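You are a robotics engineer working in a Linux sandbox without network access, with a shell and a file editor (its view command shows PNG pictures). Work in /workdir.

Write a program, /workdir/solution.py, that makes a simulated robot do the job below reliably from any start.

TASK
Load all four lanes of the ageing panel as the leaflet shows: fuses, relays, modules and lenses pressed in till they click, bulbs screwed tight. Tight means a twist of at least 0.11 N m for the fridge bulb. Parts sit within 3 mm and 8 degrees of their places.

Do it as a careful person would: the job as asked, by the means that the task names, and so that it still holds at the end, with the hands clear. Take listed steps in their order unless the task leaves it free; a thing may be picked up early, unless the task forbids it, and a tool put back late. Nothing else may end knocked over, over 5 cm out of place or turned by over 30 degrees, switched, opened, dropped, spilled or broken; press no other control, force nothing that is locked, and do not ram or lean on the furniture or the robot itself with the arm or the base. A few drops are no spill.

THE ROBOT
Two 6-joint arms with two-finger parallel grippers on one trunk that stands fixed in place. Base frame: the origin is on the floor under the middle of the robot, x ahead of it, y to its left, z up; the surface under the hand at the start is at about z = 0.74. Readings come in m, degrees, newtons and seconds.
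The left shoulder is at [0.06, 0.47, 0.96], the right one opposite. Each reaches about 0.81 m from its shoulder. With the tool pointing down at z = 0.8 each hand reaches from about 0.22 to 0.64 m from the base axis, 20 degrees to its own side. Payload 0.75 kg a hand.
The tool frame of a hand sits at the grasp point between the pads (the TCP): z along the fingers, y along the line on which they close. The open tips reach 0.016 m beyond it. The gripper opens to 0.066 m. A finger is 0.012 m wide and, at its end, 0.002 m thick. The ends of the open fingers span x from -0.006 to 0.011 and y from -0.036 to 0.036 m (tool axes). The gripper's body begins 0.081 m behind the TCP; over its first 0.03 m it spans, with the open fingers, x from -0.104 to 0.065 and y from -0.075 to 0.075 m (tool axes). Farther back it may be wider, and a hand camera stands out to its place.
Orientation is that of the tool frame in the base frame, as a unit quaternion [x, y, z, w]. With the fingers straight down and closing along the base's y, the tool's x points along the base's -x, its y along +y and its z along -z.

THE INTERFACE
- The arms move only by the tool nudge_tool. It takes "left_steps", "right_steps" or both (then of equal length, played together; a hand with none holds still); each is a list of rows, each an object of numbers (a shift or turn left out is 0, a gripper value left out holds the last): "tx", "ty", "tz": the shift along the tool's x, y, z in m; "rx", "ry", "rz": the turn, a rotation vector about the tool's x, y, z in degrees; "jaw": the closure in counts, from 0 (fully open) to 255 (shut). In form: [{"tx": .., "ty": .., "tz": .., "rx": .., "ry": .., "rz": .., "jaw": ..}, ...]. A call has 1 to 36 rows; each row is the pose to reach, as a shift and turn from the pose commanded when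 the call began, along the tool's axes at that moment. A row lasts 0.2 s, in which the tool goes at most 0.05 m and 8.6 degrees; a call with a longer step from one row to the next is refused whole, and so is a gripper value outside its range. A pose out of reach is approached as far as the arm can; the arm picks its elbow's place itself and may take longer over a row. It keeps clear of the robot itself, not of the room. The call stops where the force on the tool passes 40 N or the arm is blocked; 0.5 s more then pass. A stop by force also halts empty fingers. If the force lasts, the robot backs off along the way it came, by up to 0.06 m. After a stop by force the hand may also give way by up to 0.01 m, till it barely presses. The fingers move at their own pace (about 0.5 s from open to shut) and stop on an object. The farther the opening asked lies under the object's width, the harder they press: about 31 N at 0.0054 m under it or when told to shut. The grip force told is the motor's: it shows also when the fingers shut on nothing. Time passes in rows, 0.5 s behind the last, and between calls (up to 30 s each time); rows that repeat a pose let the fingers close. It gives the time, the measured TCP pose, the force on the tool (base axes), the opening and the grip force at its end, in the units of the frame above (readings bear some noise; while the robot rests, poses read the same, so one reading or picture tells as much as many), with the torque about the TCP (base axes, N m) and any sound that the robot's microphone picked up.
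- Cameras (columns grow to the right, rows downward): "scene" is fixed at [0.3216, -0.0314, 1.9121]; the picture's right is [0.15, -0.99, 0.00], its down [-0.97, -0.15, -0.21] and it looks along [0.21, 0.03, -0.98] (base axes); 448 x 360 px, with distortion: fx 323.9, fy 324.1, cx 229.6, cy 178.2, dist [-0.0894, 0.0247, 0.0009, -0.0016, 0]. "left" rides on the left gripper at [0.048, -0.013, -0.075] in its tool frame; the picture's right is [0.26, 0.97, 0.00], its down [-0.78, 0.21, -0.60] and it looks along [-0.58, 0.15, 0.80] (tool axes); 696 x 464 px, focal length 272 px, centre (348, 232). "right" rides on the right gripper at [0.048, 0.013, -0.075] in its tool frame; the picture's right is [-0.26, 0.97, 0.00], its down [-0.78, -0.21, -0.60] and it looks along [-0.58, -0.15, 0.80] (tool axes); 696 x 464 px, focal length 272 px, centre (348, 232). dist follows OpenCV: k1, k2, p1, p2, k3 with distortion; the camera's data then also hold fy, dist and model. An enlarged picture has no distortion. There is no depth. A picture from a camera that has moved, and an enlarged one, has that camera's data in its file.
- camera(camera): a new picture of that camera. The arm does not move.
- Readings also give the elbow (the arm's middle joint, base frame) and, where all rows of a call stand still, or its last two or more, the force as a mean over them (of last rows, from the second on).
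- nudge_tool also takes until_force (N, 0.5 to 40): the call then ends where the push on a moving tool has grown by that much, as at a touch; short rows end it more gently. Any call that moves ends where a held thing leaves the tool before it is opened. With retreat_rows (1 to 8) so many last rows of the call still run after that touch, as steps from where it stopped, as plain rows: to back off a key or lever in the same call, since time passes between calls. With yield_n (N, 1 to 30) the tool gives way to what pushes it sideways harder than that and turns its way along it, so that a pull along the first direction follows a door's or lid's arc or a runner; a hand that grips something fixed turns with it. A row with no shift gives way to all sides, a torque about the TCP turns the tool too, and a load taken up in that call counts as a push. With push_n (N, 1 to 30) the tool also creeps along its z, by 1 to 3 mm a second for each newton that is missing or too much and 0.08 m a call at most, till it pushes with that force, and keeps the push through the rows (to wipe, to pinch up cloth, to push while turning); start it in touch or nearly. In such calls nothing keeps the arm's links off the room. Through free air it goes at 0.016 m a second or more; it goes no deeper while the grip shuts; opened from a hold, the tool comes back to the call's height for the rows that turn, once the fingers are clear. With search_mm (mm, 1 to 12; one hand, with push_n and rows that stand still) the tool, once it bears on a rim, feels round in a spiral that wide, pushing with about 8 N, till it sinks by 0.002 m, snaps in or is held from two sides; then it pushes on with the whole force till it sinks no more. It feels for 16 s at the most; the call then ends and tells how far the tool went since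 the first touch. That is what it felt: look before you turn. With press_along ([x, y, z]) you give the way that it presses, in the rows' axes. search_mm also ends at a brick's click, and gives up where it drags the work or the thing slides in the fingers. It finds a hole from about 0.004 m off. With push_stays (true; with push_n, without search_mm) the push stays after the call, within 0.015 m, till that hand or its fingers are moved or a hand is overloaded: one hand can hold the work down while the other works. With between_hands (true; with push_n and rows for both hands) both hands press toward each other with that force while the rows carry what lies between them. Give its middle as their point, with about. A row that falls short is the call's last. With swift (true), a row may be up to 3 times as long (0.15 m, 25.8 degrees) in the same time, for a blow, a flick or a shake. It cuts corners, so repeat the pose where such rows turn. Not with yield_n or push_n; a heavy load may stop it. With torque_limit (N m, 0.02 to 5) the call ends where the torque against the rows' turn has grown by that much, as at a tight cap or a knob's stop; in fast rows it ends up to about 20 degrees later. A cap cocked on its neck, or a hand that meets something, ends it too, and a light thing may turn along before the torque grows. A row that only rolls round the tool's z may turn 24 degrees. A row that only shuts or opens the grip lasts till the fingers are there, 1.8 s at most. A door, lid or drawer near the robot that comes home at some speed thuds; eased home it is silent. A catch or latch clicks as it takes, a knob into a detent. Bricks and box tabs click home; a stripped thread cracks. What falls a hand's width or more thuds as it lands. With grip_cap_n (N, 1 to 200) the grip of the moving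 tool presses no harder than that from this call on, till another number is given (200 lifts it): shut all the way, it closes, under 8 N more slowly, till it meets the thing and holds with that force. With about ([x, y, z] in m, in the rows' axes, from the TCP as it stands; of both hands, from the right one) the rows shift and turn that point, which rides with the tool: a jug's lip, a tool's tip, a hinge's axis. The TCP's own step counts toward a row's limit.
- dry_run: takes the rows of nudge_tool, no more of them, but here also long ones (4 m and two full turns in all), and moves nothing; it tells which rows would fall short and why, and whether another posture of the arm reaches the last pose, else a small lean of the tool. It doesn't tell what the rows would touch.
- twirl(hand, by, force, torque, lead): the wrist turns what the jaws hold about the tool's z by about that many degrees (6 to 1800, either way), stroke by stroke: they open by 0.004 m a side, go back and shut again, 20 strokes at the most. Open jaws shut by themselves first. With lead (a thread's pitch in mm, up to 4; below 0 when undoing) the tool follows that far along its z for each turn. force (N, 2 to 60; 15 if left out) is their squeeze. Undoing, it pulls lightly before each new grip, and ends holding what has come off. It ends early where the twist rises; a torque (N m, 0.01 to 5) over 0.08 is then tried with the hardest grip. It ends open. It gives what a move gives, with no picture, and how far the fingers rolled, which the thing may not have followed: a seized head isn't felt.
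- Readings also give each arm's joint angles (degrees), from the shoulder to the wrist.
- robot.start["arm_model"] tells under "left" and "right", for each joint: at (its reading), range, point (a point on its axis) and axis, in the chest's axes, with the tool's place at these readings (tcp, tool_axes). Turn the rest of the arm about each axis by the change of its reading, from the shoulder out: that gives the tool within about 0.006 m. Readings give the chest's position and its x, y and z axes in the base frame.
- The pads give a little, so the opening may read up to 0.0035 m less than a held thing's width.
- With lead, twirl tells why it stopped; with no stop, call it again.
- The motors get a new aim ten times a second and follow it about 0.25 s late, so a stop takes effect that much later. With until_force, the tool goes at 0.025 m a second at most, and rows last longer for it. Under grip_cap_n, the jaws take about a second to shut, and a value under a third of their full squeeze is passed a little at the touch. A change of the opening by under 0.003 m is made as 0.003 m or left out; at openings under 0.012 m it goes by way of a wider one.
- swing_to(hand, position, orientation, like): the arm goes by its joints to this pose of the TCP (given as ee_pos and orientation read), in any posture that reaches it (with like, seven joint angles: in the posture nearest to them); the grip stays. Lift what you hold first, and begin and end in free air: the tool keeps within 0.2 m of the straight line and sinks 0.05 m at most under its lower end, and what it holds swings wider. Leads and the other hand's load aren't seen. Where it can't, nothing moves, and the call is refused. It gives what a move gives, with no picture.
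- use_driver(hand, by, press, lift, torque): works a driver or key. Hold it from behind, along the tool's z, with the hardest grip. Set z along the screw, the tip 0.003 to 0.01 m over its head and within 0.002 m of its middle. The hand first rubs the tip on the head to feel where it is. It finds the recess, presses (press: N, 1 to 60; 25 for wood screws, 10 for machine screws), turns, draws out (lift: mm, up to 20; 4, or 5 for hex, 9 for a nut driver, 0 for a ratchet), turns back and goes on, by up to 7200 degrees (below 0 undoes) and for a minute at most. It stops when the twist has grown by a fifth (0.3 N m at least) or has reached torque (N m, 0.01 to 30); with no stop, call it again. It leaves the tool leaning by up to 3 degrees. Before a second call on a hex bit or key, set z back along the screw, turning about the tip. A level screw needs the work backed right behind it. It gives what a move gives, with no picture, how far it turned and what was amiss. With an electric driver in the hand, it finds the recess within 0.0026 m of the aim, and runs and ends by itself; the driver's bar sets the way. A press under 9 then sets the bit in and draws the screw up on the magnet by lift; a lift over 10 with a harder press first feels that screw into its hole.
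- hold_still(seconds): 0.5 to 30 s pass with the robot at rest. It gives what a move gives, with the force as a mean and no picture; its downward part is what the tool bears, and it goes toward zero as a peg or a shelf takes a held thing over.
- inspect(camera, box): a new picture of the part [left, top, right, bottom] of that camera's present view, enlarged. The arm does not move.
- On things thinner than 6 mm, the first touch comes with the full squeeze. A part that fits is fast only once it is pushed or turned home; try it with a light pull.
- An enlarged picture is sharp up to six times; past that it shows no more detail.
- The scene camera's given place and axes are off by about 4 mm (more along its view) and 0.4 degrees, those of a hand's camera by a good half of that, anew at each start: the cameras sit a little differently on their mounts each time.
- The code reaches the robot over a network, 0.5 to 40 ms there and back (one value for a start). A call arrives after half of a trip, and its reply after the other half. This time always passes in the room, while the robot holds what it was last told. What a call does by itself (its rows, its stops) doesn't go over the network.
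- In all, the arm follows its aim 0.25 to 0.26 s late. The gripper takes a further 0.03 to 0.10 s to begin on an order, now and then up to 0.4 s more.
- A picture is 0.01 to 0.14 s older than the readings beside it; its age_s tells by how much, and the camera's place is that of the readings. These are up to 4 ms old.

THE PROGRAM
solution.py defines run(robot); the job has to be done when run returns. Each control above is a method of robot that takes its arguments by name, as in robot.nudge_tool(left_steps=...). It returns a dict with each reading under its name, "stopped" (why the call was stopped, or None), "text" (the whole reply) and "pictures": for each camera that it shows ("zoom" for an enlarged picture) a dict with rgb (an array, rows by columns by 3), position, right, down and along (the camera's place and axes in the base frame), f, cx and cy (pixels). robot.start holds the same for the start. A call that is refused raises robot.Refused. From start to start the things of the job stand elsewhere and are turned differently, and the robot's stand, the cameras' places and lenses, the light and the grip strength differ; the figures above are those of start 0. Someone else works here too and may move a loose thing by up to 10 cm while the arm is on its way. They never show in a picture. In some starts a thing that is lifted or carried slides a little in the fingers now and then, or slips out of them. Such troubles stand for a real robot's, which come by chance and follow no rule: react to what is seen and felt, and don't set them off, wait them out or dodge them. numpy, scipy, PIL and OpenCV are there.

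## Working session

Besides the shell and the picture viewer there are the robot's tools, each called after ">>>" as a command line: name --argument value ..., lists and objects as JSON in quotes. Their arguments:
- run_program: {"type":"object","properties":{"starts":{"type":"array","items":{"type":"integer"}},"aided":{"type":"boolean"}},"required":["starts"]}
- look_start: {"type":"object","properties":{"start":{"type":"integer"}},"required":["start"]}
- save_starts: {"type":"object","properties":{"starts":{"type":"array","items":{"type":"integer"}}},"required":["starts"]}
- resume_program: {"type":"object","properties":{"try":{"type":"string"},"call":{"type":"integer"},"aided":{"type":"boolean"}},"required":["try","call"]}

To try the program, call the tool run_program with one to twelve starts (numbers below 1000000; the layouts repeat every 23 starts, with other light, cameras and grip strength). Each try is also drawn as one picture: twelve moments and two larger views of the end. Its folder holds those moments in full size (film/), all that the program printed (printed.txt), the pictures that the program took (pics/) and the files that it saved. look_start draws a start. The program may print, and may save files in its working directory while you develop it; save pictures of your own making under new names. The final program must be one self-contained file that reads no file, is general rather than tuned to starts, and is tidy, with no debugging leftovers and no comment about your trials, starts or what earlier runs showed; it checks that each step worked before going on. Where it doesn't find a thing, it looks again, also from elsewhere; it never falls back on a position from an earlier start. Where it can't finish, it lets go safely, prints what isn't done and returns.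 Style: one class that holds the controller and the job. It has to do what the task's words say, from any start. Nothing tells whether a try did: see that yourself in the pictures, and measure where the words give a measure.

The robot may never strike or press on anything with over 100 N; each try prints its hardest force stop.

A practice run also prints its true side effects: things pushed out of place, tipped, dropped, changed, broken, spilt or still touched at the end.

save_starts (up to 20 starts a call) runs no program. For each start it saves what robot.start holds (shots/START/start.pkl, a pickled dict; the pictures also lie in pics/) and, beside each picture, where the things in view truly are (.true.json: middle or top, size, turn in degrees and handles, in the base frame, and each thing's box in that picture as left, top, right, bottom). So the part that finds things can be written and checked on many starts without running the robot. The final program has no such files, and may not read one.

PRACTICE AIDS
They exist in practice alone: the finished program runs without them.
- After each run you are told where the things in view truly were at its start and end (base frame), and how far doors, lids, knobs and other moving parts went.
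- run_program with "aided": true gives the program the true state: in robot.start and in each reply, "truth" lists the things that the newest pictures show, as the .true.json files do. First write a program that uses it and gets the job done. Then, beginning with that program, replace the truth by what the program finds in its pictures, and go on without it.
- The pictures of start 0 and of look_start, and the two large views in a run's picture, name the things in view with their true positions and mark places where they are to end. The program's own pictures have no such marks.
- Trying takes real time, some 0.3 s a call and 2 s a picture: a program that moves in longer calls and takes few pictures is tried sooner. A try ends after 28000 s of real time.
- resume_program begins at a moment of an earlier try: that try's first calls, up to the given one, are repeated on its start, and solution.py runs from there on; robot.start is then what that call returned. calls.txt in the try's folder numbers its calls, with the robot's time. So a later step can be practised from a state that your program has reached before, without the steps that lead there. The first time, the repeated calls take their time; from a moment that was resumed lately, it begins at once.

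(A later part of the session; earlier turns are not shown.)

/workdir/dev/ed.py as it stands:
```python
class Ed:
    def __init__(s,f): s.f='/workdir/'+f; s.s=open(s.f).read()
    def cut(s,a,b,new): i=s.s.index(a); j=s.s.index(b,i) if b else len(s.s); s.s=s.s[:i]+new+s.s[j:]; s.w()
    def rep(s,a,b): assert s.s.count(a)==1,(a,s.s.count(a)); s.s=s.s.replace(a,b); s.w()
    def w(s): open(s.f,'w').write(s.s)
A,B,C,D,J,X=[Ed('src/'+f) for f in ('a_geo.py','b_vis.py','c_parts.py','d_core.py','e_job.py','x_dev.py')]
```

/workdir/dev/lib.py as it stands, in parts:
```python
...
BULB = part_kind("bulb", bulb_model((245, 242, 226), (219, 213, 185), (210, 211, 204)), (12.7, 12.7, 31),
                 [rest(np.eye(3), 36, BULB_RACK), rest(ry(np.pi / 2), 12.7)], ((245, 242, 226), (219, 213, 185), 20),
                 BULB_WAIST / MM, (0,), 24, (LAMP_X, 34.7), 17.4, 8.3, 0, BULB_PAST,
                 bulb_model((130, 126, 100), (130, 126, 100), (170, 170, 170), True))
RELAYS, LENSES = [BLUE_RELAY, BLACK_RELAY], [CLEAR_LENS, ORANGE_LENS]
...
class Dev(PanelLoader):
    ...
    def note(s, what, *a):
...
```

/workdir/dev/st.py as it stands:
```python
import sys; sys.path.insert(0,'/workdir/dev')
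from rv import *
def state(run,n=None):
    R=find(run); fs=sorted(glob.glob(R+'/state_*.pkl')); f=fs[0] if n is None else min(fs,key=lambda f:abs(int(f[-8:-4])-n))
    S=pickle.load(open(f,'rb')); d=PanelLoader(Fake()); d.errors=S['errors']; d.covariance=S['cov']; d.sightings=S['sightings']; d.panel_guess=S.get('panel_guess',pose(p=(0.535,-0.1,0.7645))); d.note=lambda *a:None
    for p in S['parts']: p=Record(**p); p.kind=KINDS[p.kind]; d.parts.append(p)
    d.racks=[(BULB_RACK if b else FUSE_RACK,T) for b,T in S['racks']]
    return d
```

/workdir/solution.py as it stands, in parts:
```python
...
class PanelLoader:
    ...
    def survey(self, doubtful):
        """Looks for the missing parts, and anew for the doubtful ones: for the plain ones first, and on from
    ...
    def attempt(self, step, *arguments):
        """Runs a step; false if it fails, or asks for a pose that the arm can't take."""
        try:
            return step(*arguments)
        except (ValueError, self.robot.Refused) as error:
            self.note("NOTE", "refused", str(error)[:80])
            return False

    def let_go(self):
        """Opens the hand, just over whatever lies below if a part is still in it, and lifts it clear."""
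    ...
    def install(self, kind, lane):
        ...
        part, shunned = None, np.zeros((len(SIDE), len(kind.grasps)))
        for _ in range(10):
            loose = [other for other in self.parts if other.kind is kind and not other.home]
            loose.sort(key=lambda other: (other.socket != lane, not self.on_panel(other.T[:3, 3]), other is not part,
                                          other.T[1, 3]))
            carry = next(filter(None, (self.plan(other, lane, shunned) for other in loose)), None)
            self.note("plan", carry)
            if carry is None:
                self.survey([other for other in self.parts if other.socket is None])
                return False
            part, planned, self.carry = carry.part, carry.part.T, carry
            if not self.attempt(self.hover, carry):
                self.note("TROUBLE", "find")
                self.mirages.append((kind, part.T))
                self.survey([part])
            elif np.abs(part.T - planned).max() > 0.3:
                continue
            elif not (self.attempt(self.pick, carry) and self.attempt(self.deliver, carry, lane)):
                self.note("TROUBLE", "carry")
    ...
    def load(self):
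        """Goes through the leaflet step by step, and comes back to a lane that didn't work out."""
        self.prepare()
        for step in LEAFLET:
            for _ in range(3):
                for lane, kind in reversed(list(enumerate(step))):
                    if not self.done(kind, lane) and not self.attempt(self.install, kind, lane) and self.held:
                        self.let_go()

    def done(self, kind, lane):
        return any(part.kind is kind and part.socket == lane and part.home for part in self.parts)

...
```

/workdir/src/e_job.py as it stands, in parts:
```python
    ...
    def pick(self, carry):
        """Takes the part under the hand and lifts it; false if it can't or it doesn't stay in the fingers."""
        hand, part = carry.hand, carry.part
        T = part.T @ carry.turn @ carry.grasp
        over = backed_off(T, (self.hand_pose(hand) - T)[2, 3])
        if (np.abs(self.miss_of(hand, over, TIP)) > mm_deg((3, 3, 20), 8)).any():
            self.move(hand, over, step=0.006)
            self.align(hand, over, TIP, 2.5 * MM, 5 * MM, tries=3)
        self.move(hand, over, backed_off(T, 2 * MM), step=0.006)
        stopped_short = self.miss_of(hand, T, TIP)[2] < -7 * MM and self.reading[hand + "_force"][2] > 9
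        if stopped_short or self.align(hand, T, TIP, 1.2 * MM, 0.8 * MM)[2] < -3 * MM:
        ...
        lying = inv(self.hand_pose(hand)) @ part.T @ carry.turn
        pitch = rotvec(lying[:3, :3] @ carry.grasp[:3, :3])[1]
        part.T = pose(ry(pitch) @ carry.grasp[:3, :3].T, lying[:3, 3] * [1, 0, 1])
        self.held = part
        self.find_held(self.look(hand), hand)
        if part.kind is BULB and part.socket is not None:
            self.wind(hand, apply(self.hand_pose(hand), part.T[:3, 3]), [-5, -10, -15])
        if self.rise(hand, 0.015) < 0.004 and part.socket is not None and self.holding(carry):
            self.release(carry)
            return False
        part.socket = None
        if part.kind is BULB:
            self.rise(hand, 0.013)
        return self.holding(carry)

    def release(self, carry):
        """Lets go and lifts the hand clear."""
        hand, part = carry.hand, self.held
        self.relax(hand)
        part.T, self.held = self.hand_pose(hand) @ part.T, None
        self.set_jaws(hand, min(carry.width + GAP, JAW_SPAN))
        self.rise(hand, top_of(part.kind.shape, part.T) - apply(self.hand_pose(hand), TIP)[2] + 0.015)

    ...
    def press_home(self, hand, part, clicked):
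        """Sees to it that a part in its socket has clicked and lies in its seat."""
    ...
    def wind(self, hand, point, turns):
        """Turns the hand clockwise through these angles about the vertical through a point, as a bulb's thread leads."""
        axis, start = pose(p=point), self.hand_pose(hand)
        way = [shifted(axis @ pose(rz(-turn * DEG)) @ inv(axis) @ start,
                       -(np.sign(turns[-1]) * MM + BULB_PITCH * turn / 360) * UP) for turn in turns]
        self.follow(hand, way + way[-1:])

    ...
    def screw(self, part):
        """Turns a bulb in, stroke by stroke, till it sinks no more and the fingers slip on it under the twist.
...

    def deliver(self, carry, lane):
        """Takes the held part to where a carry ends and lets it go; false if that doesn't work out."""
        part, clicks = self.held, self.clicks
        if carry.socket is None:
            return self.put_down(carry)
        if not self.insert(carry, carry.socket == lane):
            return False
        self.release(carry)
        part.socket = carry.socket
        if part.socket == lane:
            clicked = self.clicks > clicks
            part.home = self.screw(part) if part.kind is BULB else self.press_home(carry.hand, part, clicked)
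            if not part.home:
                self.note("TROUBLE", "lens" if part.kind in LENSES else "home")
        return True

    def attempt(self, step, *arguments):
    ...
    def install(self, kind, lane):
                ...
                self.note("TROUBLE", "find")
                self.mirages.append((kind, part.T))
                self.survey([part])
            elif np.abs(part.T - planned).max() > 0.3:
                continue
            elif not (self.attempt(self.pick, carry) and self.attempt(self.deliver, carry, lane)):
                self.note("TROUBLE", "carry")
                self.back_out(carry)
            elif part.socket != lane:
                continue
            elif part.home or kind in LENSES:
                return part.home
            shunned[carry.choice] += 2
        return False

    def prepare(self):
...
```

```bash
cd /workdir && sed -n 514,640p runs/046_start506/dev.txt | grep -v "sight\|  al " | cut -c1-170
```

```text
   ===== module 3
PLAN module right from [ 0.416 -0.517  0.747] yaw 10 lean 5 q [-7, 24, 121, 1, 29, -19] to 3 [ 0.466 -0.207  0.771] yaw -0 lean 5 q [35, 37, 88, -5, 50, 38]
   #355 nu l 36  t 525.1 p 300.3 423.2 929.4 F 5 -1 -1 M 0.04 -0.13 -0.03 w 38.9 0.1 
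   #356 nu l 2  t 526.1 p 299.4 423.5 928.7 F 5 -2 0 M 0.06 -0.01 -0.04 w 38.9 0.1 
   #357 nu r 32  t 533.0 p 426.2 -515.1 785.9 F -2 1 3 M -0.02 0.22 0.02 w 36.7 0.1 
   find module 0.98 0.97 [-0.69  0.26  0.16 -0.    0.    0.05] at [ 415.6 -516.4  746.7] 
   #359 nu r 6  t 534.9 p 422.7 -513.5 765.0 F 0 1 3 M 0.05 0.2 0.06 w 36.7 0.0 
   #360 nu r 1 {'grip_cap_n': 200} t 535.8 p 422.8 -513.4 764.8 F 0 0 6 M 0.05 0.33 0.05 w 25.0 27.9 
   held module 0.98 0.95 [ 0.07 -0.02 -0.11 -0.37  0.08 -0.24] at [ 415.6 -516.1  746.6] 
   #362 nu r 3  t 537.1 p 421.2 -513.2 778.7 F 1 0 -5 M 0.0 -0.17 -0.06 w 25.0 28.0 
   #363 nu r 26  t 542.8 p 471.2 -200.8 811.0 F -6 -4 1 M 0.15 -0.1 -0.02 w 25.0 28.1 
   held module 0.97 0.97 [ 0.03 -0.04  0.02 -0.15 -0.25 -0.01] at [ 466.3 -205.9  791.6] 
   #365 nu r 5  t 544.7 p 469.2 -201.0 798.2 F 1 0 3 M -0.17 0.15 0.04 w 25.0 27.6 
   held module 0.97 0.96 [-0.04  0.03  0.1   0.2   0.05 -0.03] at [ 464.1 -206.1  779. ] 
   #367 nu r 2  t 546.1 p 470.0 -200.4 797.4 F 0 -1 2 M -0.19 0.14 0.01 w 25.0 28.0 
   #368 nu r 2  t 547.0 p 471.6 -200.2 797.6 F -4 -2 1 M 0.14 -0.13 -0.04 w 25.0 28.5 
   #369 nu r 2  t 547.9 p 470.9 -201.4 797.3 F -1 -1 0 M 0.21 -0.13 -0.01 w 25.0 28.0 
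   #370 nu r 5  t 549.4 p 470.1 -201.5 791.6 F -3 -2 6 M -0.07 0.11 -0.04 w 25.0 28.0 
   held module 0.96 0.96 [-0.13  0.02  0.2  -0.13  0.26  0.03] at [ 464.9 -206.7  772.7] 
   off [-0.7  -0.39  2.14 -0.24  0.42  0.05]
   #372 nu r 6  t 551.5 p 470.9 -200.5 791.1 F -2 0 19 M -0.09 0.19 -0.04 w 25.0 28.5 
   pressed 12 [ 0.85  0.98 -0.52 -0.   -0.11  0.  ]
   held module 0.95 0.92 [ 0.39 -0.14 -0.49  0.13 -0.48  0.26] at [ 466.1 -205.8  771.7] 
   after [ 0.47  0.15  1.37 -0.07 -0.23  0.26]
   #374 nu r 6  t 553.6 p 470.6 -201.0 789.1 F -5 -5 24 M 0.17 -0.12 0.03 w 25.0 28.0 
   pressed 20 [-0.37 -0.45 -1.96  0.12  0.22 -0.11]
   held module 0.98 0.95 [-0.32  0.08  1.42 -0.11 -0.01 -0.13] at [ 465.4 -206.2  771.1] 
   after [-0.25 -0.1   0.83 -0.16  0.04 -0.02]
   #376 nu r 2  t 554.9 p 470.6 -201.1 789.3 F 2 2 2 M 0.13 0.0 -0.03 w 25.0 28.1 
   #377 nu r 1  t 555.6 p 470.3 -200.7 788.8 F 4 2 -2 M -0.01 0.05 -0.03 w 37.0 0.0 
   #378 nu r 4  t 556.9 p 470.8 -201.4 811.9 F 1 0 -5 M 0.15 -0.15 0.0 w 37.0 0.0 
   home module 1.00 1.00 [-0.62 -0.    1.71 -0.64  0.8   0.05] at [ 464.9 -206.5  772.1] 
   #380 nu r 1  t 558.3 p 471.3 -201.3 813.6 F 0 0 -4 M 0.09 -0.24 0.05 w 3.8 0.2 
   #381 nu r 4  t 559.6 p 475.6 -199.6 802.4 F -5 -3 2 M -0.09 0.22 -0.07 w 3.8 0.0 
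   #382 nu r 2  t 560.5 p 475.8 -199.5 802.4 F -5 -3 2 M -0.06 0.14 -0.02 w 3.8 0.0 
   #383 nu r 5  t 562.0 p 475.1 -200.5 795.1 F -2 -2 4 M -0.06 0.19 -0.05 w 3.8 0.0 
   #384 nu r 6  t 563.8 p 475.3 -200.3 794.8 F -6 -4 20 M 0.05 0.15 -0.01 w 3.8 0.3 
   pressed 12 [ 0.19  0.16 -0.31 -0.12  0.   -0.  ]
   #385 nu r 6  t 565.5 p 475.4 -200.1 794.7 F 1 0 32 M -0.33 0.49 0.0 w 4.1 0.9 
   pressed 19 [ 0.3   0.38 -0.4  -0.   -0.    0.11]
   #386 nu r 6  t 567.2 p 475.4 -200.1 794.7 F -5 -4 34 M -0.04 0.12 0.09 w 4.1 1.1 
   pressed 24 [ 0.31  0.43 -0.4   0.11 -0.    0.  ]
   #387 nu r 2  t 568.1 p 475.3 -200.3 795.0 F -2 -2 4 M 0.08 -0.02 0.02 w 4.1 0.6 
   #388 nu r 4  t 569.4 p 473.7 -201.5 815.5 F 7 4 -4 M 0.09 -0.19 0.03 w 3.8 0.2 
   #389 nu r 1  t 570.3 p 473.0 -202.3 815.8 F 8 6 -2 M -0.16 0.15 0.01 w 39.8 0.0 
   home module 0.98 0.97 [-0.78 -0.02  2.17 -0.84  1.28 -0.04] at [ 464.7 -206.7  772.7] 
   #391 nu r 1  t 571.7 p 472.9 -202.3 815.9 F 8 5 -3 M -0.18 0.15 0.01 w 3.6 0.1 
   #392 nu r 4  t 573.0 p 474.9 -200.1 801.4 F -5 -3 3 M -0.07 0.18 -0.05 w 3.6 0.1 
   #393 nu r 2  t 573.9 p 475.1 -200.0 801.3 F -5 -3 2 M -0.06 0.13 -0.04 w 3.6 0.1 
   #394 nu r 5  t 575.4 p 473.6 -200.4 795.0 F 0 0 4 M -0.08 0.22 -0.05 w 3.6 0.1 
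   #395 nu r 6  t 577.1 p 473.8 -200.2 794.8 F -3 -2 22 M -0.09 0.3 -0.04 w 3.6 0.3 
   pressed 12 [ 0.2   0.18 -0.2  -0.   -0.    0.11]
   #396 nu r 6  t 578.9 p 473.8 -200.2 794.7 F -6 -6 26 M 0.08 0.07 0.02 w 3.8 0.3 
   pressed 19 [ 0.18  0.25 -0.27  0.12  0.11  0.  ]
   #397 nu r 6  t 580.6 p 473.9 -200.1 794.6 F -4 -2 34 M -0.2 0.3 0.01 w 3.8 0.3 
   pressed 24 [ 0.28  0.35 -0.37  0.12  0.11  0.  ]
   #398 nu r 2  t 581.5 p 473.8 -200.4 794.9 F -2 -2 2 M 0.12 -0.01 0.01 w 3.8 0.7 
   #399 nu r 4  t 582.8 p 474.7 -202.2 816.0 F 8 6 -3 M 0.07 -0.22 0.06 w 3.6 0.2 
   #400 nu r 1  t 583.7 p 475.1 -202.8 816.2 F 9 5 -4 M 0.08 0.0 -0.04 w 39.6 0.1 
   home module 0.98 0.98 [-0.65 -0.07  1.96 -1.41  1.04 -0.15] at [ 464.8 -206.5  772.3] 
   #402 nu r 1  t 585.1 p 474.7 -203.1 816.6 F 8 6 -2 M -0.13 0.09 -0.01 w 3.1 0.1 
   #403 nu r 4  t 586.4 p 475.4 -201.7 800.0 F -1 0 2 M -0.13 0.16 0.0 w 3.1 0.0 
   #404 nu r 5  t 587.9 p 474.3 -202.5 795.0 F -5 -4 6 M 0.1 -0.02 -0.02 w 3.1 0.0 
   #405 nu r 6  t 589.6 p 474.4 -202.4 794.8 F -7 -3 21 M 0.03 0.2 -0.01 w 3.1 0.1 
   pressed 12 [ 0.1   0.08 -0.2  -0.   -0.    0.11]
   #406 nu r 6  t 591.4 p 474.5 -202.3 794.7 F -2 -1 30 M -0.3 0.43 0.03 w 3.4 0.2 
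   pressed 19 [ 0.2  0.2 -0.3 -0.   0.   0. ]
   #407 nu r 6  t 593.1 p 474.5 -202.3 794.7 F -7 -6 35 M -0.04 0.17 0.11 w 3.4 1.1 
   pressed 24 [ 0.2   0.21 -0.3   0.    0.   -0.11]
   #408 nu r 2  t 594.0 p 474.7 -202.2 795.2 F -5 -2 1 M -0.07 0.15 -0.06 w 3.1 0.1 
   #409 nu r 4  t 595.3 p 476.5 -200.9 816.6 F 5 3 -3 M -0.15 0.11 0.01 w 3.1 0.0 
   #410 nu r 1  t 596.2 p 476.7 -200.9 816.9 F 4 2 -3 M -0.06 0.16 -0.02 w 40.3 0.1 
   home module 0.98 0.98 [-0.73  0.08  2.12 -0.45  1.32 -0.09] at [ 464.9 -206.3  772.7] 
   TROUBLE home
   TRUTH []
PLAN module right from [ 0.465 -0.206  0.773] yaw -0 lean 9 q [36, 36, 91, -9, 46, 42] to 3 [ 0.466 -0.206  0.771] yaw -0 lean 10 q [36, 35, 93, -10, 44, 42]
   #413 nu r 6  t 598.4 p 469.9 -199.9 814.3 F 7 5 -2 M -0.1 0.21 -0.03 w 37.2 0.1 
   find module 1.00 1.00 [-0.4   0.05  0.24  0.41 -0.1  -0.07] at [ 464.5 -206.2  772.9] 
   #415 nu r 6  t 600.5 p 468.1 -199.1 792.8 F 0 1 3 M -0.13 0.18 -0.02 w 37.2 0.1 
   #416 nu r 2  t 601.4 p 468.4 -199.9 792.4 F -4 -2 2 M -0.03 0.03 0.0 w 37.2 0.1 
   #417 nu r 1 {'grip_cap_n': 200} t 602.3 p 468.6 -200.5 792.5 F -6 -4 4 M 0.0 -0.01 -0.01 w 25.0 27.5 
   held module 0.93 0.93 [ 0.61  0.08 -0.92  0.34 -1.05  0.05] at [ 465.2 -206.2  772. ] 
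   #419 nu r 3  t 603.6 p 469.0 -201.1 805.9 F 1 1 -5 M 0.09 -0.17 0.05 w 25.0 28.2 heard: pop
   #420 nu r 5  t 605.1 p 468.5 -200.7 808.6 F -5 -3 2 M -0.18 0.16 0.02 w 25.0 28.1 
   held module 0.96 0.95 [ 0.31 -0.07 -0.43 -0.09 -0.37 -0.04] at [ 465.3 -206.2  787.6] 
   #422 nu r 4  t 606.8 p 468.2 -201.2 796.0 F -2 0 3 M -0.09 0.17 -0.03 w 25.0 28.2 
   held module 0.96 0.93 [-0.15  0.06  0.26  0.09  0.09 -0.09] at [ 464.7 -206.8  775.3] 
   #424 nu r 2  t 608.1 p 470.2 -199.3 799.3 F 6 4 -4 M -0.09 0.19 -0.06 w 25.0 27.8 
   #425 nu r 2  t 609.0 p 470.2 -200.0 799.4 F 5 4 -4 M 0.11 -0.05 -0.03 w 25.0 28.0 
   #426 nu r 2  t 610.0 p 469.7 -200.8 799.5 F 2 1 -2 M 0.15 -0.13 0.03 w 25.0 27.9 
   #427 nu r 5  t 611.5 p 468.9 -200.6 793.2 F -5 -3 5 M 0.11 -0.14 0.0 w 25.0 28.0 
   held module 0.94 0.95 [-0.13  0.02  0.11  0.05  0.12  0.08] at [ 465.3 -206.2  772.6] 
   off [-0.85 -0.29  2.24 -0.24  0.78 -0.17]
   #429 nu r 6  t 613.6 p 469.0 -200.4 791.8 F -6 -5 19 M 0.11 -0.12 0.06 w 25.0 27.9 heard: snap
   pressed 12 [ 0.09  0.15 -1.4  -0.11  0.   -0.24]
   #430 nu r 2  t 614.5 p 469.0 -200.5 791.9 F 1 1 2 M 0.27 -0.02 0.03 w 25.0 27.9 
   #431 nu r 1  t 615.4 p 469.3 -200.9 792.0 F 2 1 -1 M -0.02 0.1 -0.03 w 37.0 0.0 
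   #432 nu r 4  t 616.7 p 470.3 -201.5 812.1 F 1 0 -4 M 0.14 -0.16 0.06 w 37.0 0.0 
```

```bash
cd /workdir && rm -rf dev/src_051 && cp -r src dev/src_051 && cat dev/e1b.py && cat dev/inj.py && cat dev/drops.py
```

```text
from ed import *
B.rep('''def box(x, y, z):''','''def surface(shape, count=800):
    """Points spread evenly over a model's outside, each with its normal and the number of its solid."""
    hulls = [ConvexHull(body.V) for body in shape.solids]
    corners = np.vstack([hull.points[hull.simplices] for hull in hulls])
    areas = np.linalg.norm(np.cross(corners[:, 1] - corners[:, 0], corners[:, 2] - corners[:, 0]), axis=1)
    k = np.searchsorted(np.cumsum(areas) / areas.sum(), (np.arange(count) + 0.5) / count)
    points = (np.random.default_rng(0).dirichlet(np.ones(3), count)[..., None] * corners[k]).sum(1)
    normals = np.vstack([hull.equations[:, :3] for hull in hulls])[k]
    solids = np.repeat(np.arange(len(hulls)), [len(hull.simplices) for hull in hulls])[k]
    outside = np.c_[points + 0.01 * MM * normals, np.ones(count)]
    bare = np.all([(outside @ body.planes.T).max(1) > 0 for body in shape.solids], axis=0)
    return Record(points=points[bare], normals=normals[bare], solids=solids[bare])


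def box(x, y, z):''')
C.rep("return Record(name=name, shape=shape, near=near or shape, half=half, rests=rests,","return Record(name=name, shape=shape, near=near or shape, surface=surface(shape), half=half, rests=rests,")
C.rep('''def lay_part(view, kind, way, T, spread, things):
    """Fits a part that lies in this way near a pose; the spread is given in the base frame."""
    into_camera, others, rack = inv(view.T), in_camera(view, things), way.rack
''','''def lay_part(view, kind, rack, T, spread, things):
    """Fits a part near a pose, with its rack if it lies in one; the spread is given in the base frame."""
    into_camera, others = inv(view.T), in_camera(view, things)
''')
C.cut('def examine(','# ---------------------------------------------------------------- room for the hand','''def examine(view, kind, uv, things):
    """Fits to a patch of the picture of a part that lies in its usual way on the table or in its rack."""
    into_camera, others, way = inv(view.T), in_camera(view, things), kind.rests[0]
    p = on_level(view, uv[None], TABLE_Z + way.height + 0.4 * min(way.height, kind.half.max()) * (kind is not FUSE))[0]
    p[2] = TABLE_Z + way.height
    yaws = [0] if kind is BULB else np.arange(0, 180, 22.5)

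    def like(T):
        return likeness(view, kind.shape, into_camera @ T, others)

    def best_turns():
        return sorted((pose(rz(yaw * DEG), p) for yaw in yaws), key=like)[:-3:-1]

    T = best_turns()[0]
    if like(T) < (-0.45 if kind is MODULE else -0.15):
        return []
    for step in (0.6, 0.4):
        T = max((shifted(T, np.r_[shift, 0] * step * kind.half.min()) for shift in grid(*[(-1, 0, 1)] * 2)), key=like)
    p = T[:3, 3]
    spread = spread_at(pose(p=p), (4, 4, 0), (0, 0, 12 * (kind is not BULB)))
    return [lay_part(view, kind, way.rack, T, spread, things) for T in best_turns()]


def settle(view, kind, T, heights):
    """A part's pose, slid along the line of sight to the lowest place where it rests on what is below."""
    ray, points = T[:3, 3] - view.T[:3, 3], kind.surface.points @ T[:3, :3].T
    points[:, :2] *= np.maximum(1 - 3 * MM / (np.linalg.norm(points[:, :2], axis=1, keepdims=True) + 1e-9), 0)
    places = T[:3, 3] + (TABLE_Z + np.arange(0, 0.11, MM / 2) - T[2, 3])[:, None] * ray / min(ray[2], -1e-3)
    placed = places[:, None] + points
    return pose(T[:3, :3], places[np.argmax((placed[..., 2] > height_at(heights, placed)).all(1))])


def gains(view, kind, novel):
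    """For each pixel and each solid of a part, how much better its colours suit there than the known things'."""
    shades = [[tone(body.side + t * (body.top - body.side)) for t in (0, 0.5, 1)] for body in kind.shape.solids]
    return np.dstack([np.minimum(novel, 0.8) - np.min([unlike(view.tones, shade) for shade in some], axis=0)
                      for some in shades]).astype(np.float32)


def cover(view, kind, gain, R, p):
    """For many poses of a part in the camera's frame, the gain in all that it would cover."""
    points = kind.surface.points @ R.transpose(0, 2, 1) + p[:, None]
    facing = np.maximum(-(kind.surface.normals @ R.transpose(0, 2, 1) * points).sum(-1), 0)
    u, v = np.clip(project(view, points) + 0.5, 0, view.size - 1).astype(int).transpose(2, 0, 1)
    return 4 * (gain[v, u, kind.surface.solids] * facing).mean(1) / np.linalg.norm(p, axis=1)


def rummage(view, kind, uv, gain, things):
    """Fits to a patch of the picture of a part that may lie in any way on anything."""
    rng, heights, into_camera = np.random.default_rng(0), relief(things), inv(view.T)
    p = on_level(view, uv[None], TABLE_Z)[0]
    guesses = [into_camera @ settle(view, kind, pose(rz(yaw * DEG) @ way.R, p), heights)
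               for way in kind.rests if way.rack is None for yaw in range(0, 360, 30)]

    def improve(T, shift, turn):
        moves = rng.normal(size=(120, 6)) * mm_deg((shift, shift, 0), turn) * np.linspace(0, 1.4, 120)[:, None]
        R, p = rotm(moves[:, 3:]) @ T[:3, :3], T[:3, 3] + moves[:, :3]
        scores = cover(view, kind, gain, R, p) - 0.1 * (moves[:, 3:] ** 2).sum(1)
        return Record(T=pose(R[scores.argmax()], p[scores.argmax()]), score=scores.max())

    for shift, turn, kept in ((9, 9, 48), (4, 9, 24), (2, 6, 12), (1, 4, 8)):
        ranked = sorted((improve(T, shift, turn) for T in guesses), key=lambda found: -found.score)
        guesses = [into_camera @ settle(view, kind, view.T @ found.T, heights) for found in ranked[:kept]]
    fits = []
    for T in (view.T @ T for T in guesses if ranked[0].score > 0.12):
        across = rotm(np.cross(view.T[:3, 2], T[:3, 3] - view.T[:3, 3]) / np.linalg.norm((T - view.T)[:3, 3]))
        found = lay_part(view, kind, None, T, spread_at(pose(across @ view.T[:3, :3], T[:3, 3]), (2, 2, 0), 7), things)
        found.T, found.score = settle(view, kind, found.T, heights), found.score - 0.2
        fits.append(found)
    return fits


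''')
C.cut('def patches(','def likeness(','''def patches(view, like, width, most, apart):
    """Pixels in the middle of patches of this width where a map is high: the best first, so many widths apart."""
    width *= view.f / (view.T[2, 3] - TABLE_Z) * abs(view.T[2, 2]) ** 0.5
    like, pixels = cv2.GaussianBlur(like.astype(np.float32), (0, 0), width / 3), []
    while like.max() > 0.3 and len(pixels) < most:
        pixels.append(cv2.minMaxLoc(like)[3])
        cv2.circle(like, pixels[-1], int(apart * max(width, 6)), 0, -1)
    return np.array(pixels, float).reshape(-1, 2)


''')
CAP[0]=2400
def go(d):
    rng=np.random.default_rng(int(abs(d.robot.start['left_ee_pos'][0])*1e4))
    due={g:int(rng.integers(0,5 if g in('fuse','relay','bulb') else 4)) for g in ('fuse','relay','module','lens','bulb')}
    follow,travel=d.follow,d.travel; state={'drop':False}
    def tr(hand,T,opening=None):
        if d.held:
            g=d.held.kind.name.split()[-1]; due[g]-=1; state['drop']=due[g]==-1
        return travel(hand,T,opening)
    def fo(hand,poses,opening=None,**o):
        if not state['drop']: return follow(hand,poses,opening,**o)
        state['drop']=False
        k=int(len(poses)*rng.uniform(0.15,0.95))+1; follow(hand,poses[:k]); w=d.opening(hand)
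        d.set_jaws(hand,w+0.008); d.robot.hold_still(seconds=0.5); r=d.set_jaws(hand,0); d.astray=set(SIDE)
        log('   NOTE DROP',d.held.kind.name,d.hand_pose(hand)[:3,3]); return r
    d.follow,d.travel=fo,tr
    d.fatal=lambda t:len(t)>18
    d.run()
import sys; sys.path.insert(0,'/workdir/dev')
from st import *
NAMES={'banded fuse':FUSE,'blue relay':BLUE_RELAY,'black relay':BLACK_RELAY,'chip module':MODULE,'clear lens':CLEAR_LENS,'orange lens':ORANGE_LENS,'fridge bulb':BULB}
def cases(run):
    for R in sorted(glob.glob('/workdir/runs/%s*'%run)):
        n=0
        for l in open(R+'/dev.txt'):
            w=l.split()
            if w and w[0][0]=='#': n=int(w[0][1:])
            if 'NOTE DROP' in l: yield R,n,l.split('DROP')[1].split('[')[0].strip()
def survey_views(d,n):
    ns=[k for k in sorted(d.V) if k>n and d.V[k].camera!='extra']
    i=next(i for i,k in enumerate(ns) if d.V[k].camera=='scene'); return ns[i:i+18], ns[i+18:i+26]
def lost(d,R,n,name):
    """true record of the dropped part"""
    tiles,_=survey_views(d,n); kind=next(k for k in KINDS if k.name==name); s=state(R,max(int(f[-8:-4]) for f in glob.glob(R+'/state_*.pkl') if int(f[-8:-4])<n))
    T=[]
    for k in tiles:
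        for t in d.V[k].truth or []:
            if NAMES.get(t['name']) is kind and not any(np.allclose(t['centre'],u['centre'],atol=0.003) for u in T): T.append(t)
    P=[p for p in s.parts if p.kind is kind]
    if not T: return None,s
    t=max(T,key=lambda t:min(np.linalg.norm(p.T[:3,3]-t['centre']) for p in P))
    if min(np.linalg.norm(p.T[:3,3]-t['centre']) for p in P)<0.016: t=None
    gone=max(P,key=lambda p:min(np.linalg.norm(p.T[:3,3]-u['centre']) for u in T if u is not t) if len(T)>1 else 0); s.gone=gone
    return t,s
if __name__=='__main__':
    ims=[];ns=[];D={}
    for R,n,name in cases(sys.argv[1]):
        d=D.setdefault(R,None) or load(R); D[R]=d
        t,s=lost(d,R,n,name); print(R[-7:],n,name,t and (t['centre'],t['yaw'],t['tilt']))
        if t is None: continue
        best=None
        for k in survey_views(d,n)[0]:
            v=d.V[k]; v.T=d.camera_pose(v)[0]; uv=project(v,apply(inv(v.T),np.array(t['centre'])+[-0.003,0,0])); r=np.abs(uv/v.size-0.5).max()
            if best is None or r<best[0]: best=r,k,uv
        im=cv2.imread(d.V[best[1]].file); ims.append(cv2.resize(cv2.getRectSubPix(im,(170,170),tuple(map(float,best[2]))),(240,240),interpolation=cv2.INTER_CUBIC)); ns.append(R.split('start')[1]+':%d'%n)
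    mont(ims,6,'/workdir/v/a.png',1,ns)
```

```bash
cd /workdir && cat src/b_vis.py; cat dev/det4.py
```

```text
# ---------------------------------------------------------------- shapes, in mm

def solid(corners, top, side=None, glossy=False, creases=True):
    """A convex body from its corners, with the colours that it shows facing up and facing sideways.
    A glossy body mirrors what is near it, so any step of tone counts as its edge. Without creases,
    only its silhouette counts."""
    V = np.array(corners, float) * MM
    hull = ConvexHull(V)
    planes, face = np.unique(hull.equations.round(6) + 0.0, axis=0, return_inverse=True)
    edges = [(*np.delete(triangle, k), face[i], face[j]) for i, triangle in enumerate(hull.simplices)
             for k, j in enumerate(hull.neighbors[i]) if i < j and face[i] != face[j]]
    middle = (V.min(0) + V.max(0)) / 2
    return Record(V=V, planes=planes, edges=np.array(edges), middle=middle, glossy=glossy, creases=creases,
                  radius=np.linalg.norm(V - middle, axis=1).max(), top=np.array(top, float),
                  side=0.68 * np.array(top) if side is None else np.array(side, float))


def model(solids):
    """Solids gathered into one thing, with the ends of all edges and the planes that meet there."""
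    ends = [np.vstack([s.V[s.edges[:, k]] for s in solids]) for k in (0, 1)]
    faces = [np.vstack([s.planes[s.edges[:, k]] for s in solids]) for k in (2, 3)]
    glossy, creases = np.repeat([(s.glossy, s.creases) for s in solids], [len(s.edges) for s in solids], axis=0).T
    sharp = creases & ((faces[0][:, :3] * faces[1][:, :3]).sum(1) < 0.8)
    return Record(solids=solids, ends=ends, faces=faces, sharp=sharp, glossy=glossy,
                  middle=np.array([s.middle for s in solids]), radius=np.array([s.radius for s in solids]))


def box(x, y, z):
    """The corners of a box; a single number for x or y is a half width."""
    x, y = (np.array([-v, v]) if np.isscalar(v) else v for v in (x, y))
    return np.array([(a, b, c) for a in x for b in y for c in np.atleast_1d(z)], float)


def lathe(rings, sides=24):
    a = np.arange(sides) * 2 * np.pi / sides
    return np.vstack([np.c_[r * np.cos(a), r * np.sin(a), np.full(sides, z)] for r, z in rings])


def wall(outer, thick, height, crown, chamfer, run):
    """A wall across x with a chamfer on its inner side."""
    profile = [(outer, 0), (outer, height), (outer - crown, height), (outer - thick, height - chamfer),
               (outer - thick, 0)]
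    return np.array([(x, y, z) for x, z in profile for y in run])


def frame(half_x, half_y, thick, *profile):
    """The four walls of a socket."""
    across = wall(half_x, thick, *profile, (-half_y, half_y))
    along = wall(half_y, thick, *profile, (thick - half_x, half_x - thick))[:, [1, 0, 2]]
    return [across, across * [-1, 1, 1], along, along * [1, -1, 1]]


LANES = (105, 35, -35, -105)
LAMP_X, RELAY_X, FUSE_X, MODULE_X = 77.04, 28.82, -13.12, -65.09
BOARD_HALF, BOARD_Z = (103.14, 149.85), TABLE_Z + 0.0245


def panel_model():
    """The bare panel, about the middle of the board's top."""
    solids = [solid(box(*BOARD_HALF, (-2.64, 0)), (160, 72, 62)),
              solid(np.vstack([box(106.9, 154.75, (-26, -6.4)), box(103.15, 151, -2.64)]),
                    (200, 200, 205), (125, 130, 135))]
    for y in LANES:
        lamp, relay, fuse, module = (np.array([x, y, 0]) for x in (LAMP_X, RELAY_X, FUSE_X, MODULE_X))
        solids += [solid(box(13.86, 21.97, (0, 1.98)) + lamp, (240, 236, 226)),
                   solid(lathe([(13.54, 1), (13.54, 21.08)]) + lamp, (252, 250, 246), (178, 170, 162)),
                   solid(lathe([(7.12, 20), (7.12, 21.1)]) + lamp, (85, 62, 22), (85, 62, 22)),
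                   solid(box((-68.96, 80.75), (y - 31.08, y - 27.92), (-1, 0.05)), (200, 115, 60), (200, 115, 60))]
        solids += [solid(w + relay, (185, 190, 200)) for w in frame(14.54, 17.56, 3.1, 8.9, 1.8, 2.43)]
        solids += [solid(w + module, (250, 245, 228), (195, 180, 155))
                   for w in frame(24.71, 15.72, 2.29, 5.2, 1.63, 1.63)]
        jaw = wall(10.39, 2.92, 13.76, 1.63, 2.8, (14.46, 23.55))
        for end in (1, -1):
            solids += [solid(w * [1, end, 1] + fuse, (205, 160, 60), (125, 55, 18))
                       for w in (jaw, jaw * [-1, 1, 1], box(7.47, (14.46, 23.55), (0, 3.78)))]
            solids.append(solid(box(5.73, (26.42, 29.11), (0, 8.46)) * [1, end, 1] + fuse, (68, 68, 72), (35, 30, 30)))
    return model(solids)


FINGER = [np.array(corners) for corners in (
    [(-0.7, -0.1, 15.2), (-0.7, 0.8, 15.2), (9, 0.4, 16.3), (9, 1.3, 16.3), (-20.8, 5.5, -40.2), (-20.8, 22.5, -40.2),
     (20.4, 8.2, -40.2), (20.4, 25.3, -40.2), (-26.5, 7.1, -55.7), (-26.5, 24.1, -55.7), (23.6, 10.4, -55.7),
     (23.6, 27.4, -55.7)],
    [(-14, 7.9, -55.7), (-14, 24.9, -55.7), (-14, 9.8, -71.1), (-14, 26.9, -71.1), (20.2, 8.1, -39.1),
     (20.2, 25.1, -39.1), (29.6, 10, -49.3), (29.6, 27, -49.3), (29.6, 11.4, -60.8), (29.6, 28.4, -60.8),
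     (14.2, 11.7, -71.1), (14.2, 28.7, -71.1)])]
TIP = np.array([4.2, 0, 15.7]) * MM
TIP_CORNERS = np.array([(-0.7, 0, 15.2), (9, 0, 16.3)]) * MM


def finger_model(opening):
    """Both fingers in the tool's frame."""
    return model([solid((corners + [0, opening / 2 / MM, 0]) * [1, side, 1], (38, 40, 40), (38, 40, 40))
                  for side in (1, -1) for corners in FINGER])


# ---------------------------------------------------------------- laying shapes on pictures

TABLE_COLOUR = np.array([143.0, 174, 154])
TONE_AXES = np.array([[0.2, 0.2, 0.2], [0.7, -0.7, 0], [0.4, 0.4, -0.8]])


def tone(rgb):
    """Lightness and two hues on a log scale, so that light and colour cast only shift them."""
    return (np.log(rgb + 12.0) @ TONE_AXES.T).astype(np.float32)


def project(view, points):
    return points[..., :2] / np.maximum(points[..., 2:], 1e-3) * view.f + view.centre


def rays_of(view, uv):
    return np.c_[(uv - view.centre) / view.f, np.ones(len(uv))]


def lookup(image, uv):
    flat = uv.reshape(-1, uv.shape[-2], 2).astype(np.float32)
    found = cv2.remap(image, flat, None, cv2.INTER_LINEAR, borderMode=cv2.BORDER_REPLICATE)
    return found.reshape(*uv.shape[:-1], -1)


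def cast(view, uv, things):
    """Depth and colour at these pixels of things given as (model, pose in the camera's frame)."""
    rays = rays_of(view, uv)
    unit = rays / np.linalg.norm(rays, axis=1)[:, None]
    depth, colour = np.full(len(rays), np.inf), np.tile(TABLE_COLOUR, (len(rays), 1))
    for shape, T in things:
        R, eye, middles = T[:3, :3], inv(T)[:3, 3], apply(T, shape.middle)
        outside = (middles ** 2).sum(1) - shape.radius ** 2
        near = middles @ unit.T > np.where(outside > 0, np.sqrt(np.abs(outside)), -np.inf)[:, None]
        for i in np.flatnonzero(near.any(1)):
            body, k = shape.solids[i], np.flatnonzero(near[i])
            normals = body.planes[:, :3] @ R.T
            slope = rays[k] @ normals.T
            slope[np.abs(slope) < 1e-12] = 1e-12
            t = -(body.planes[:, :3] @ eye + body.planes[:, 3]) / slope
            entries = np.where(slope < 0, t, -np.inf)
            face, entry = entries.argmax(1), entries.max(1)
            hit = (entry < np.where(slope > 0, t, np.inf).min(1)) & (entry > 0) & (entry < depth[k])
            depth[k[hit]] = entry[hit]
            upward = np.clip(normals[face[hit]] @ view.T[2, :3], 0, 1)
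            colour[k[hit]] = body.side + upward[:, None] * (body.top - body.side)
    return depth, colour


def outline(view, shape, T, others, spacing=3.0, gap=1.3, most=900):
    """Points on a model's visible edges, with the step of tone to be expected across each."""
    eye = np.r_[inv(T)[:3, 3], 1]
    front = [planes @ eye > 0 for planes in shape.faces]
    shown = (front[0] != front[1]) | (front[0] & shape.sharp)
    A, B = (apply(T, end[shown]) for end in shape.ends)
    rough = np.linalg.norm(A - B, axis=1) / np.maximum((A[:, 2] + B[:, 2]) / 2, 0.05) * view.f
    exact = np.linalg.norm(project(view, A) - project(view, B), axis=1)
    length = np.minimum(np.where(np.minimum(A[:, 2], B[:, 2]) > 0.02, exact, rough), 3000)
    stops = np.cumsum(length)
    at = np.arange(spacing / 2, stops[-1], spacing)
    k = np.searchsorted(stops, at)
    P = B[k] + ((stops[k] - at) / length[k])[:, None] * (A - B)[k]
    uv = project(view, P)
    keep = np.flatnonzero((P[:, 2] > 0.02) & ((uv > 3) & (uv < view.size - 4)).all(1))
    keep = keep[::1 + len(keep) // (4 * most)]
    k, P, uv = k[keep], P[keep], uv[keep]
    normal = (project(view, P + 1e-3 * (B - A)[k]) - uv)[:, ::-1] * [1, -1]
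    normal /= np.linalg.norm(normal, axis=1)[:, None] + 1e-12
    depth, colour = cast(view, np.vstack([uv, uv + gap * normal, uv - gap * normal]), [(shape, T), *others])
    _, plus, minus = tone(colour).reshape(3, -1, 3)
    size = np.linalg.norm(plus - minus, axis=1)
    keep = np.flatnonzero((depth[:len(P)] > P[:, 2] - 0.15 * MM) & (size > 0.13))
    if len(keep) > most:
        keep = keep[np.linspace(0, len(keep) - 1, most).astype(int)]
    return Record(P=P[keep], uv=uv[keep], normal=normal[keep], size=size[keep],
                  glossy=shape.glossy[shown][k][keep], step=(plus - minus)[keep] / size[keep, None])


def agreement(seen, edge):
    """How well steps of tone in the picture agree with the expected ones, from 0 to 1."""
    size = np.linalg.norm(seen, axis=-1)
    along = np.maximum((seen * edge.step).sum(-1), 0)
    cos = along / (size + 1e-6)
    return np.where(edge.glossy, size / (size + 0.1), cos * cos * along / (along + 0.05 + 0.15 * edge.size))


def edge_marks(view, edge, reach):
    """For each point of an outline the likeliest offsets of its edge in the picture, and their weights."""
    offsets = np.arange(-reach - 2, reach + 3.0)
    line, tangent = edge.uv + offsets[:, None, None] * edge.normal, edge.normal[:, ::-1] * [1, -1]
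    rgb = sum(lookup(view.rgb, line + k * tangent) for k in (-1.2, 0, 1.2)) / 3
    tones, slope = tone(rgb), np.linalg.norm(rgb[2:] - rgb[:-2], axis=-1)
    before, here, after = slope[:-2], slope[1:-1], slope[2:]
    weight = agreement(tones[4:] - tones[:-4], edge) * ((here > before) & (here >= after))
    weight *= np.clip(here / (0.03 * rgb[2:-2].mean(-1) + 2) - 1, 0, 1)
    at = offsets[2:-2, None] + 0.5 * (before - after) / np.minimum(before - 2 * here + after, -1e-6)
    best = np.argsort(-weight, axis=0)[:4]
    return np.take_along_axis(at, best, 0).T, np.take_along_axis(weight, best, 0).T


def edge_jacobian(view, edge):
    """How far each point of an outline moves across its edge as the thing shifts and turns."""
    across = np.c_[edge.normal, -(edge.normal * edge.P[:, :2]).sum(1) / edge.P[:, 2]] * view.f / edge.P[:, 2:]
    return np.c_[across, np.cross(edge.P, across)]


def spread_at(T, shift, turn):
    """Ways in which a pose may be off, by so many mm and degrees along and about the axes of frame T."""
    size = mm_deg(shift, turn)
    return (adjoint(T) * size)[:, size > 0]


def search(view, shape, guess, spread, others, blurs=(5, 3, 1.8)):
    """The mix of the spread's columns under which the outline agrees best with the blurred picture."""
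    rng, n = np.random.default_rng(0), spread.shape[1]
    best, mixes = np.zeros(n), rng.normal(size=(1500, n)) * 1.2
    mixes[0] = 0
    for blur in blurs:
        shift = exp6(spread @ best)
        edge = outline(view, shape, shift @ guess, others, spacing=4, gap=max(1.3, blur / 2), most=260)
        if len(edge.P) < 10:
            break
        image = tone(cv2.GaussianBlur(view.rgb, (0, 0), blur))
        points = apply(inv(shift), edge.P).astype(np.float32)
        J = edge_jacobian(view, edge) @ spread
        scatter = np.linalg.cholesky(np.linalg.inv(J.T @ J / len(J) / (0.5 * blur) ** 2 + 6 * np.eye(n)))
        for _ in range(3):
            moves = (mixes @ spread.T).astype(np.float32)
            uv = project(view, points @ rotm(-moves[:, 3:]).astype(np.float32) + moves[:, None, :3])
            seen = lookup(image, uv + blur * edge.normal) - lookup(image, uv - blur * edge.normal)
            elite = mixes[np.argsort(0.002 * (mixes ** 2).sum(1) - agreement(seen, edge).mean(1))[:24]]
            best = elite[0]
            one, other = elite[rng.integers(24, size=(2, 400))]
            mixes = np.vstack([elite, elite[(24 * rng.random(400) ** 2).astype(int)]
                               + 0.4 * (one - other) * rng.random((400, 1))
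                               + rng.normal(size=(400, n)) @ scatter.T / np.sqrt(n / 2)])
    return best


def fit(view, shape, guess, spread, others=(), wide=True):
    """Lays a model on a picture: its pose in the camera's frame and the share of its edges that were found."""
    n = spread.shape[1]
    mix = search(view, shape, guess, spread, others) if wide else np.zeros(n)
    for reach in (8, 4, 3):
        edge = outline(view, shape, exp6(spread @ mix) @ guess, others)
        if len(edge.P) < 12:
            return Record(T=guess, share=0.0, count=0, info=np.zeros((6, 6)), edge=edge)
        at, weight = edge_marks(view, edge, reach)
        J6 = edge_jacobian(view, edge)
        J, change = J6 @ spread, np.zeros(n)
        for width in np.geomspace(reach / 2, max(0.6, reach / 6), 8):
            w = weight * np.exp(-0.5 * ((at - (J @ change)[:, None]) / width) ** 2)
            w *= min(1.0, 60 / len(J)) / (0.6 * width) ** 2 / (w.sum(1, keepdims=True) + 0.15)
            change = np.linalg.solve(J.T @ (J * w.sum(1)[:, None]) + np.eye(n), J.T @ (w * at).sum(1) - mix)
        mix = mix + change
    edge.hit = (weight * (np.abs(at - (J @ change)[:, None]) < 1.2)).max(1) > 0.25
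    return Record(T=exp6(spread @ mix) @ guess, share=edge.hit.mean(), count=int(edge.hit.sum()),
                  info=J6.T @ (J6 * w.sum(1)[:, None]), edge=edge)

import sys; sys.path.insert(0,'/workdir/dev')
from rv import *
NAMES={'banded fuse':FUSE,'blue relay':BLUE_RELAY,'black relay':BLACK_RELAY,'chip module':MODULE,'clear lens':CLEAR_LENS,'orange lens':ORANGE_LENS,'fridge bulb':BULB}
runs=sorted(sum([glob.glob('/workdir/runs/%s*'%p) for p in sys.argv[2:]],[]))
if sys.argv[1]!='all': runs=runs[int(sys.argv[1])::2]
for R in runs:
    d=load(R); t0=time.time(); truth=[]; views=[]
    for n,v in d.V.items():
        if not (v.camera=='scene' and (v.tag=='tile' or '021' not in R and 26<n<47)): continue
        for t in v.truth or []:
            if t['name'] in NAMES and not any(np.allclose(t['centre'],u['centre'],atol=0.003) for u in truth): truth.append(t)
        views.append(get(d,n))
    if not truth:
        import json; truth=[t for t in json.load(open('/workdir/shots/%d/pics/000_scene.true.json'%(int(R.split('start')[1])%23)))['things'] if t['name'] in NAMES]
    d.travel=lambda *a:None; d.overviews=lambda:[views]; got=[]; passes=[]; allfits=[]
    det=d.detect
    def detect(v,a):
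        if v is views[0]: passes.append(len(d.parts))
        f=det(v,a); allfits.extend(f); return f
    d.detect=detect; ad=d.adopt
    def adopt(f,former):
        n=len(d.parts); ad(f,former)
        if len(d.parts)>n: got.append(f)
    d.adopt=adopt; d.survey([])
    ok=lambda f:any(f.kind is NAMES[t['name']] and np.linalg.norm(f.T[:2,3]-t['centre'][:2])<0.016 for t in truth) and f.T[2,2]>0.9 or (f.kind is BULB and f.T[0,3]>0.6 and f.T[1,3]>0.08)
    print(R[14:],len(views),len(truth),'t',round(time.time()-t0),passes,len(d.parts),'low',[(round(float(f.score),2),f.kind.name) for f in sorted(got,key=lambda f:f.score)[:3]],'WRONG',[(f.kind.name,f.T[:2,3].round(2).tolist()) for f in got if not ok(f)],'false',[(round(float(f.score),2),f.kind.name) for f in sorted(allfits,key=lambda f:-f.score) if not ok(f)][:2],flush=True)
    if os.environ.get('V'):
        print('   ',[(f.kind.name[:7],'%.2f %.2f'%(f.share,f.like)) for f in got])
        print('   missed',[(t['name'],t['centre'],[('%.2f %.2f'%(f.share,f.like)) for f in sorted(allfits,key=lambda f:-f.score) if f.kind is NAMES[t['name']] and np.linalg.norm(f.T[:2,3]-t['centre'][:2])<0.016][:3]) for t in truth if not any(np.linalg.norm(f.T[:2,3]-t['centre'][:2])<0.016 for f in got)])
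        print('   false',[(f.kind.name[:7],'%.2f %.2f'%(f.share,f.like)) for f in sorted(allfits,key=lambda f:-f.score) if not ok(f)][:6])
```

```bash
cd /workdir && cat > /tmp/e4.py <<'EOF'
from ed import *
J.rep('''        """Turns the hand clockwise through these angles about the vertical through a point, as a bulb's thread leads."""''','''        """Turns the hand clockwise through these angles about the vertical at a point, as a bulb's thread leads."""''')
J.rep('''        """Takes the part under the hand and lifts it; false if it can't or it doesn't stay in the fingers."""''','''        """Takes the part under the hand and lifts it; false if it can't or it doesn't stay in the fingers.
        A part that withstands the pull in its own socket is fast there, though no click was heard."""''')
J.rep('''            self.release(carry)
            return False
        part.socket = None
''','''            self.release(carry)
            if part.socket == carry.socket:
                self.fasten(hand, part, True)
            return False
        part.socket = None
''')
J.rep('''        if part.socket == lane:
            clicked = self.clicks > clicks
            part.home = self.screw(part) if part.kind is BULB else self.press_home(carry.hand, part, clicked)
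            if not part.home:
                self.note("TROUBLE", "lens" if part.kind in LENSES else "home")
        return True
''','''        if part.socket == lane:
            self.fasten(carry.hand, part, self.clicks > clicks)
            if not part.home:
                self.note("TROUBLE", "lens" if part.kind in LENSES else "home")
        return True
''')
J.rep('''    def deliver(self, carry, lane):''','''    def fasten(self, hand, part, clicked):
        part.home = self.screw(part) if part.kind is BULB else self.press_home(hand, part, clicked)

    def deliver(self, carry, lane):''')
J.rep('''            elif part.socket != lane:
                continue
            elif part.home or kind in LENSES:
                return part.home
            shunned''','''            elif part.socket != lane:
                continue
            elif kind in LENSES:
                return part.home
            if part.home:
                return True
            shunned''')
EOF
PYTHONPATH=dev:$PYTHONPATH python3 /tmp/e4.py && grep -n "def plan" -A32 src/e_job.py | tail -12
```

```text
189-        if best == np.inf:
190-            return None
191-        stop = min(stops, key=lambda stop: (start.cost + stop.cost).min() + stop.rest)
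192-        h, g = np.unravel_index((start.cost + stop.cost).argmin(), start.cost.shape)
193-        return Record(part=part, hand=list(SIDE)[h], grasp=kind.grasps[g], width=kind.widths[g], choice=(h, g),
194-                      turn=kind.turns[start.turn[h, g]], to=stop.T @ kind.turns[stop.turn[h, g]], socket=stop.socket)
195-
196-    # ------------------------------------------------------------ handling
197-
198-    def holding(self, carry):
199-        return abs(self.opening(carry.hand) - carry.width + 0.001) < 0.004
200-
```

```bash
cd /workdir && cat > /tmp/e5.py <<'EOF'
from ed import *
J.rep('''A part that withstands the pull in its own socket is fast there''','''A part that withstands the pull in a socket is fast there''')
J.rep('''            if part.socket == carry.socket:
                self.fasten''','''            if part.kind is not BULB or part.socket == carry.socket:
                self.fasten''')
J.rep('''                self.survey([other for other in self.parts if other.socket is None])
                return False
''','''                self.survey([other for other in self.parts if other.socket is None])
                return
''')
J.rep('''                return part.home
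            if part.home:
                return True
            shunned[carry.choice] += 2
        return False
''','''                return
            if self.done(kind, lane):
                return
            shunned[carry.choice] += 2
''')
J.rep('''                    if not self.done(kind, lane) and not self.attempt(self.install, kind, lane) and self.held:
                        self.let_go()
''','''                    if not self.done(kind, lane):
                        self.attempt(self.install, kind, lane)
                    if self.held:
                        self.let_go()
''')
EOF
PYTHONPATH=dev:$PYTHONPATH python3 /tmp/e5.py && python3 dev/final.py && cp solution.py dev/final_052.py && rm -rf dev/src_052 && cp -r src dev/src_052 && python3 -m py_compile solution.py && grep -n "def deliver" -A16 solution.py
```

```text
1761 lines
1651:    def deliver(self, carry, lane):
1652-        """Takes the held part to where a carry ends and lets it go; false if that doesn't work out."""
1653-        part, clicks = self.held, self.clicks
1654-        if carry.socket is None:
1655-            return self.put_down(carry)
1656-        if not self.insert(carry, carry.socket == lane):
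1657-            return False
1658-        self.release(carry)
1659-        part.socket = carry.socket
1660-        if part.socket == lane:
1661-            self.fasten(carry.hand, part, self.clicks > clicks)
1662-        return True
1663-
1664-    def attempt(self, step, *arguments):
1665-        """Runs a step; false if it fails, or asks for a pose that the arm can't take."""
1666-        try:
1667-            return step(*arguments)
```

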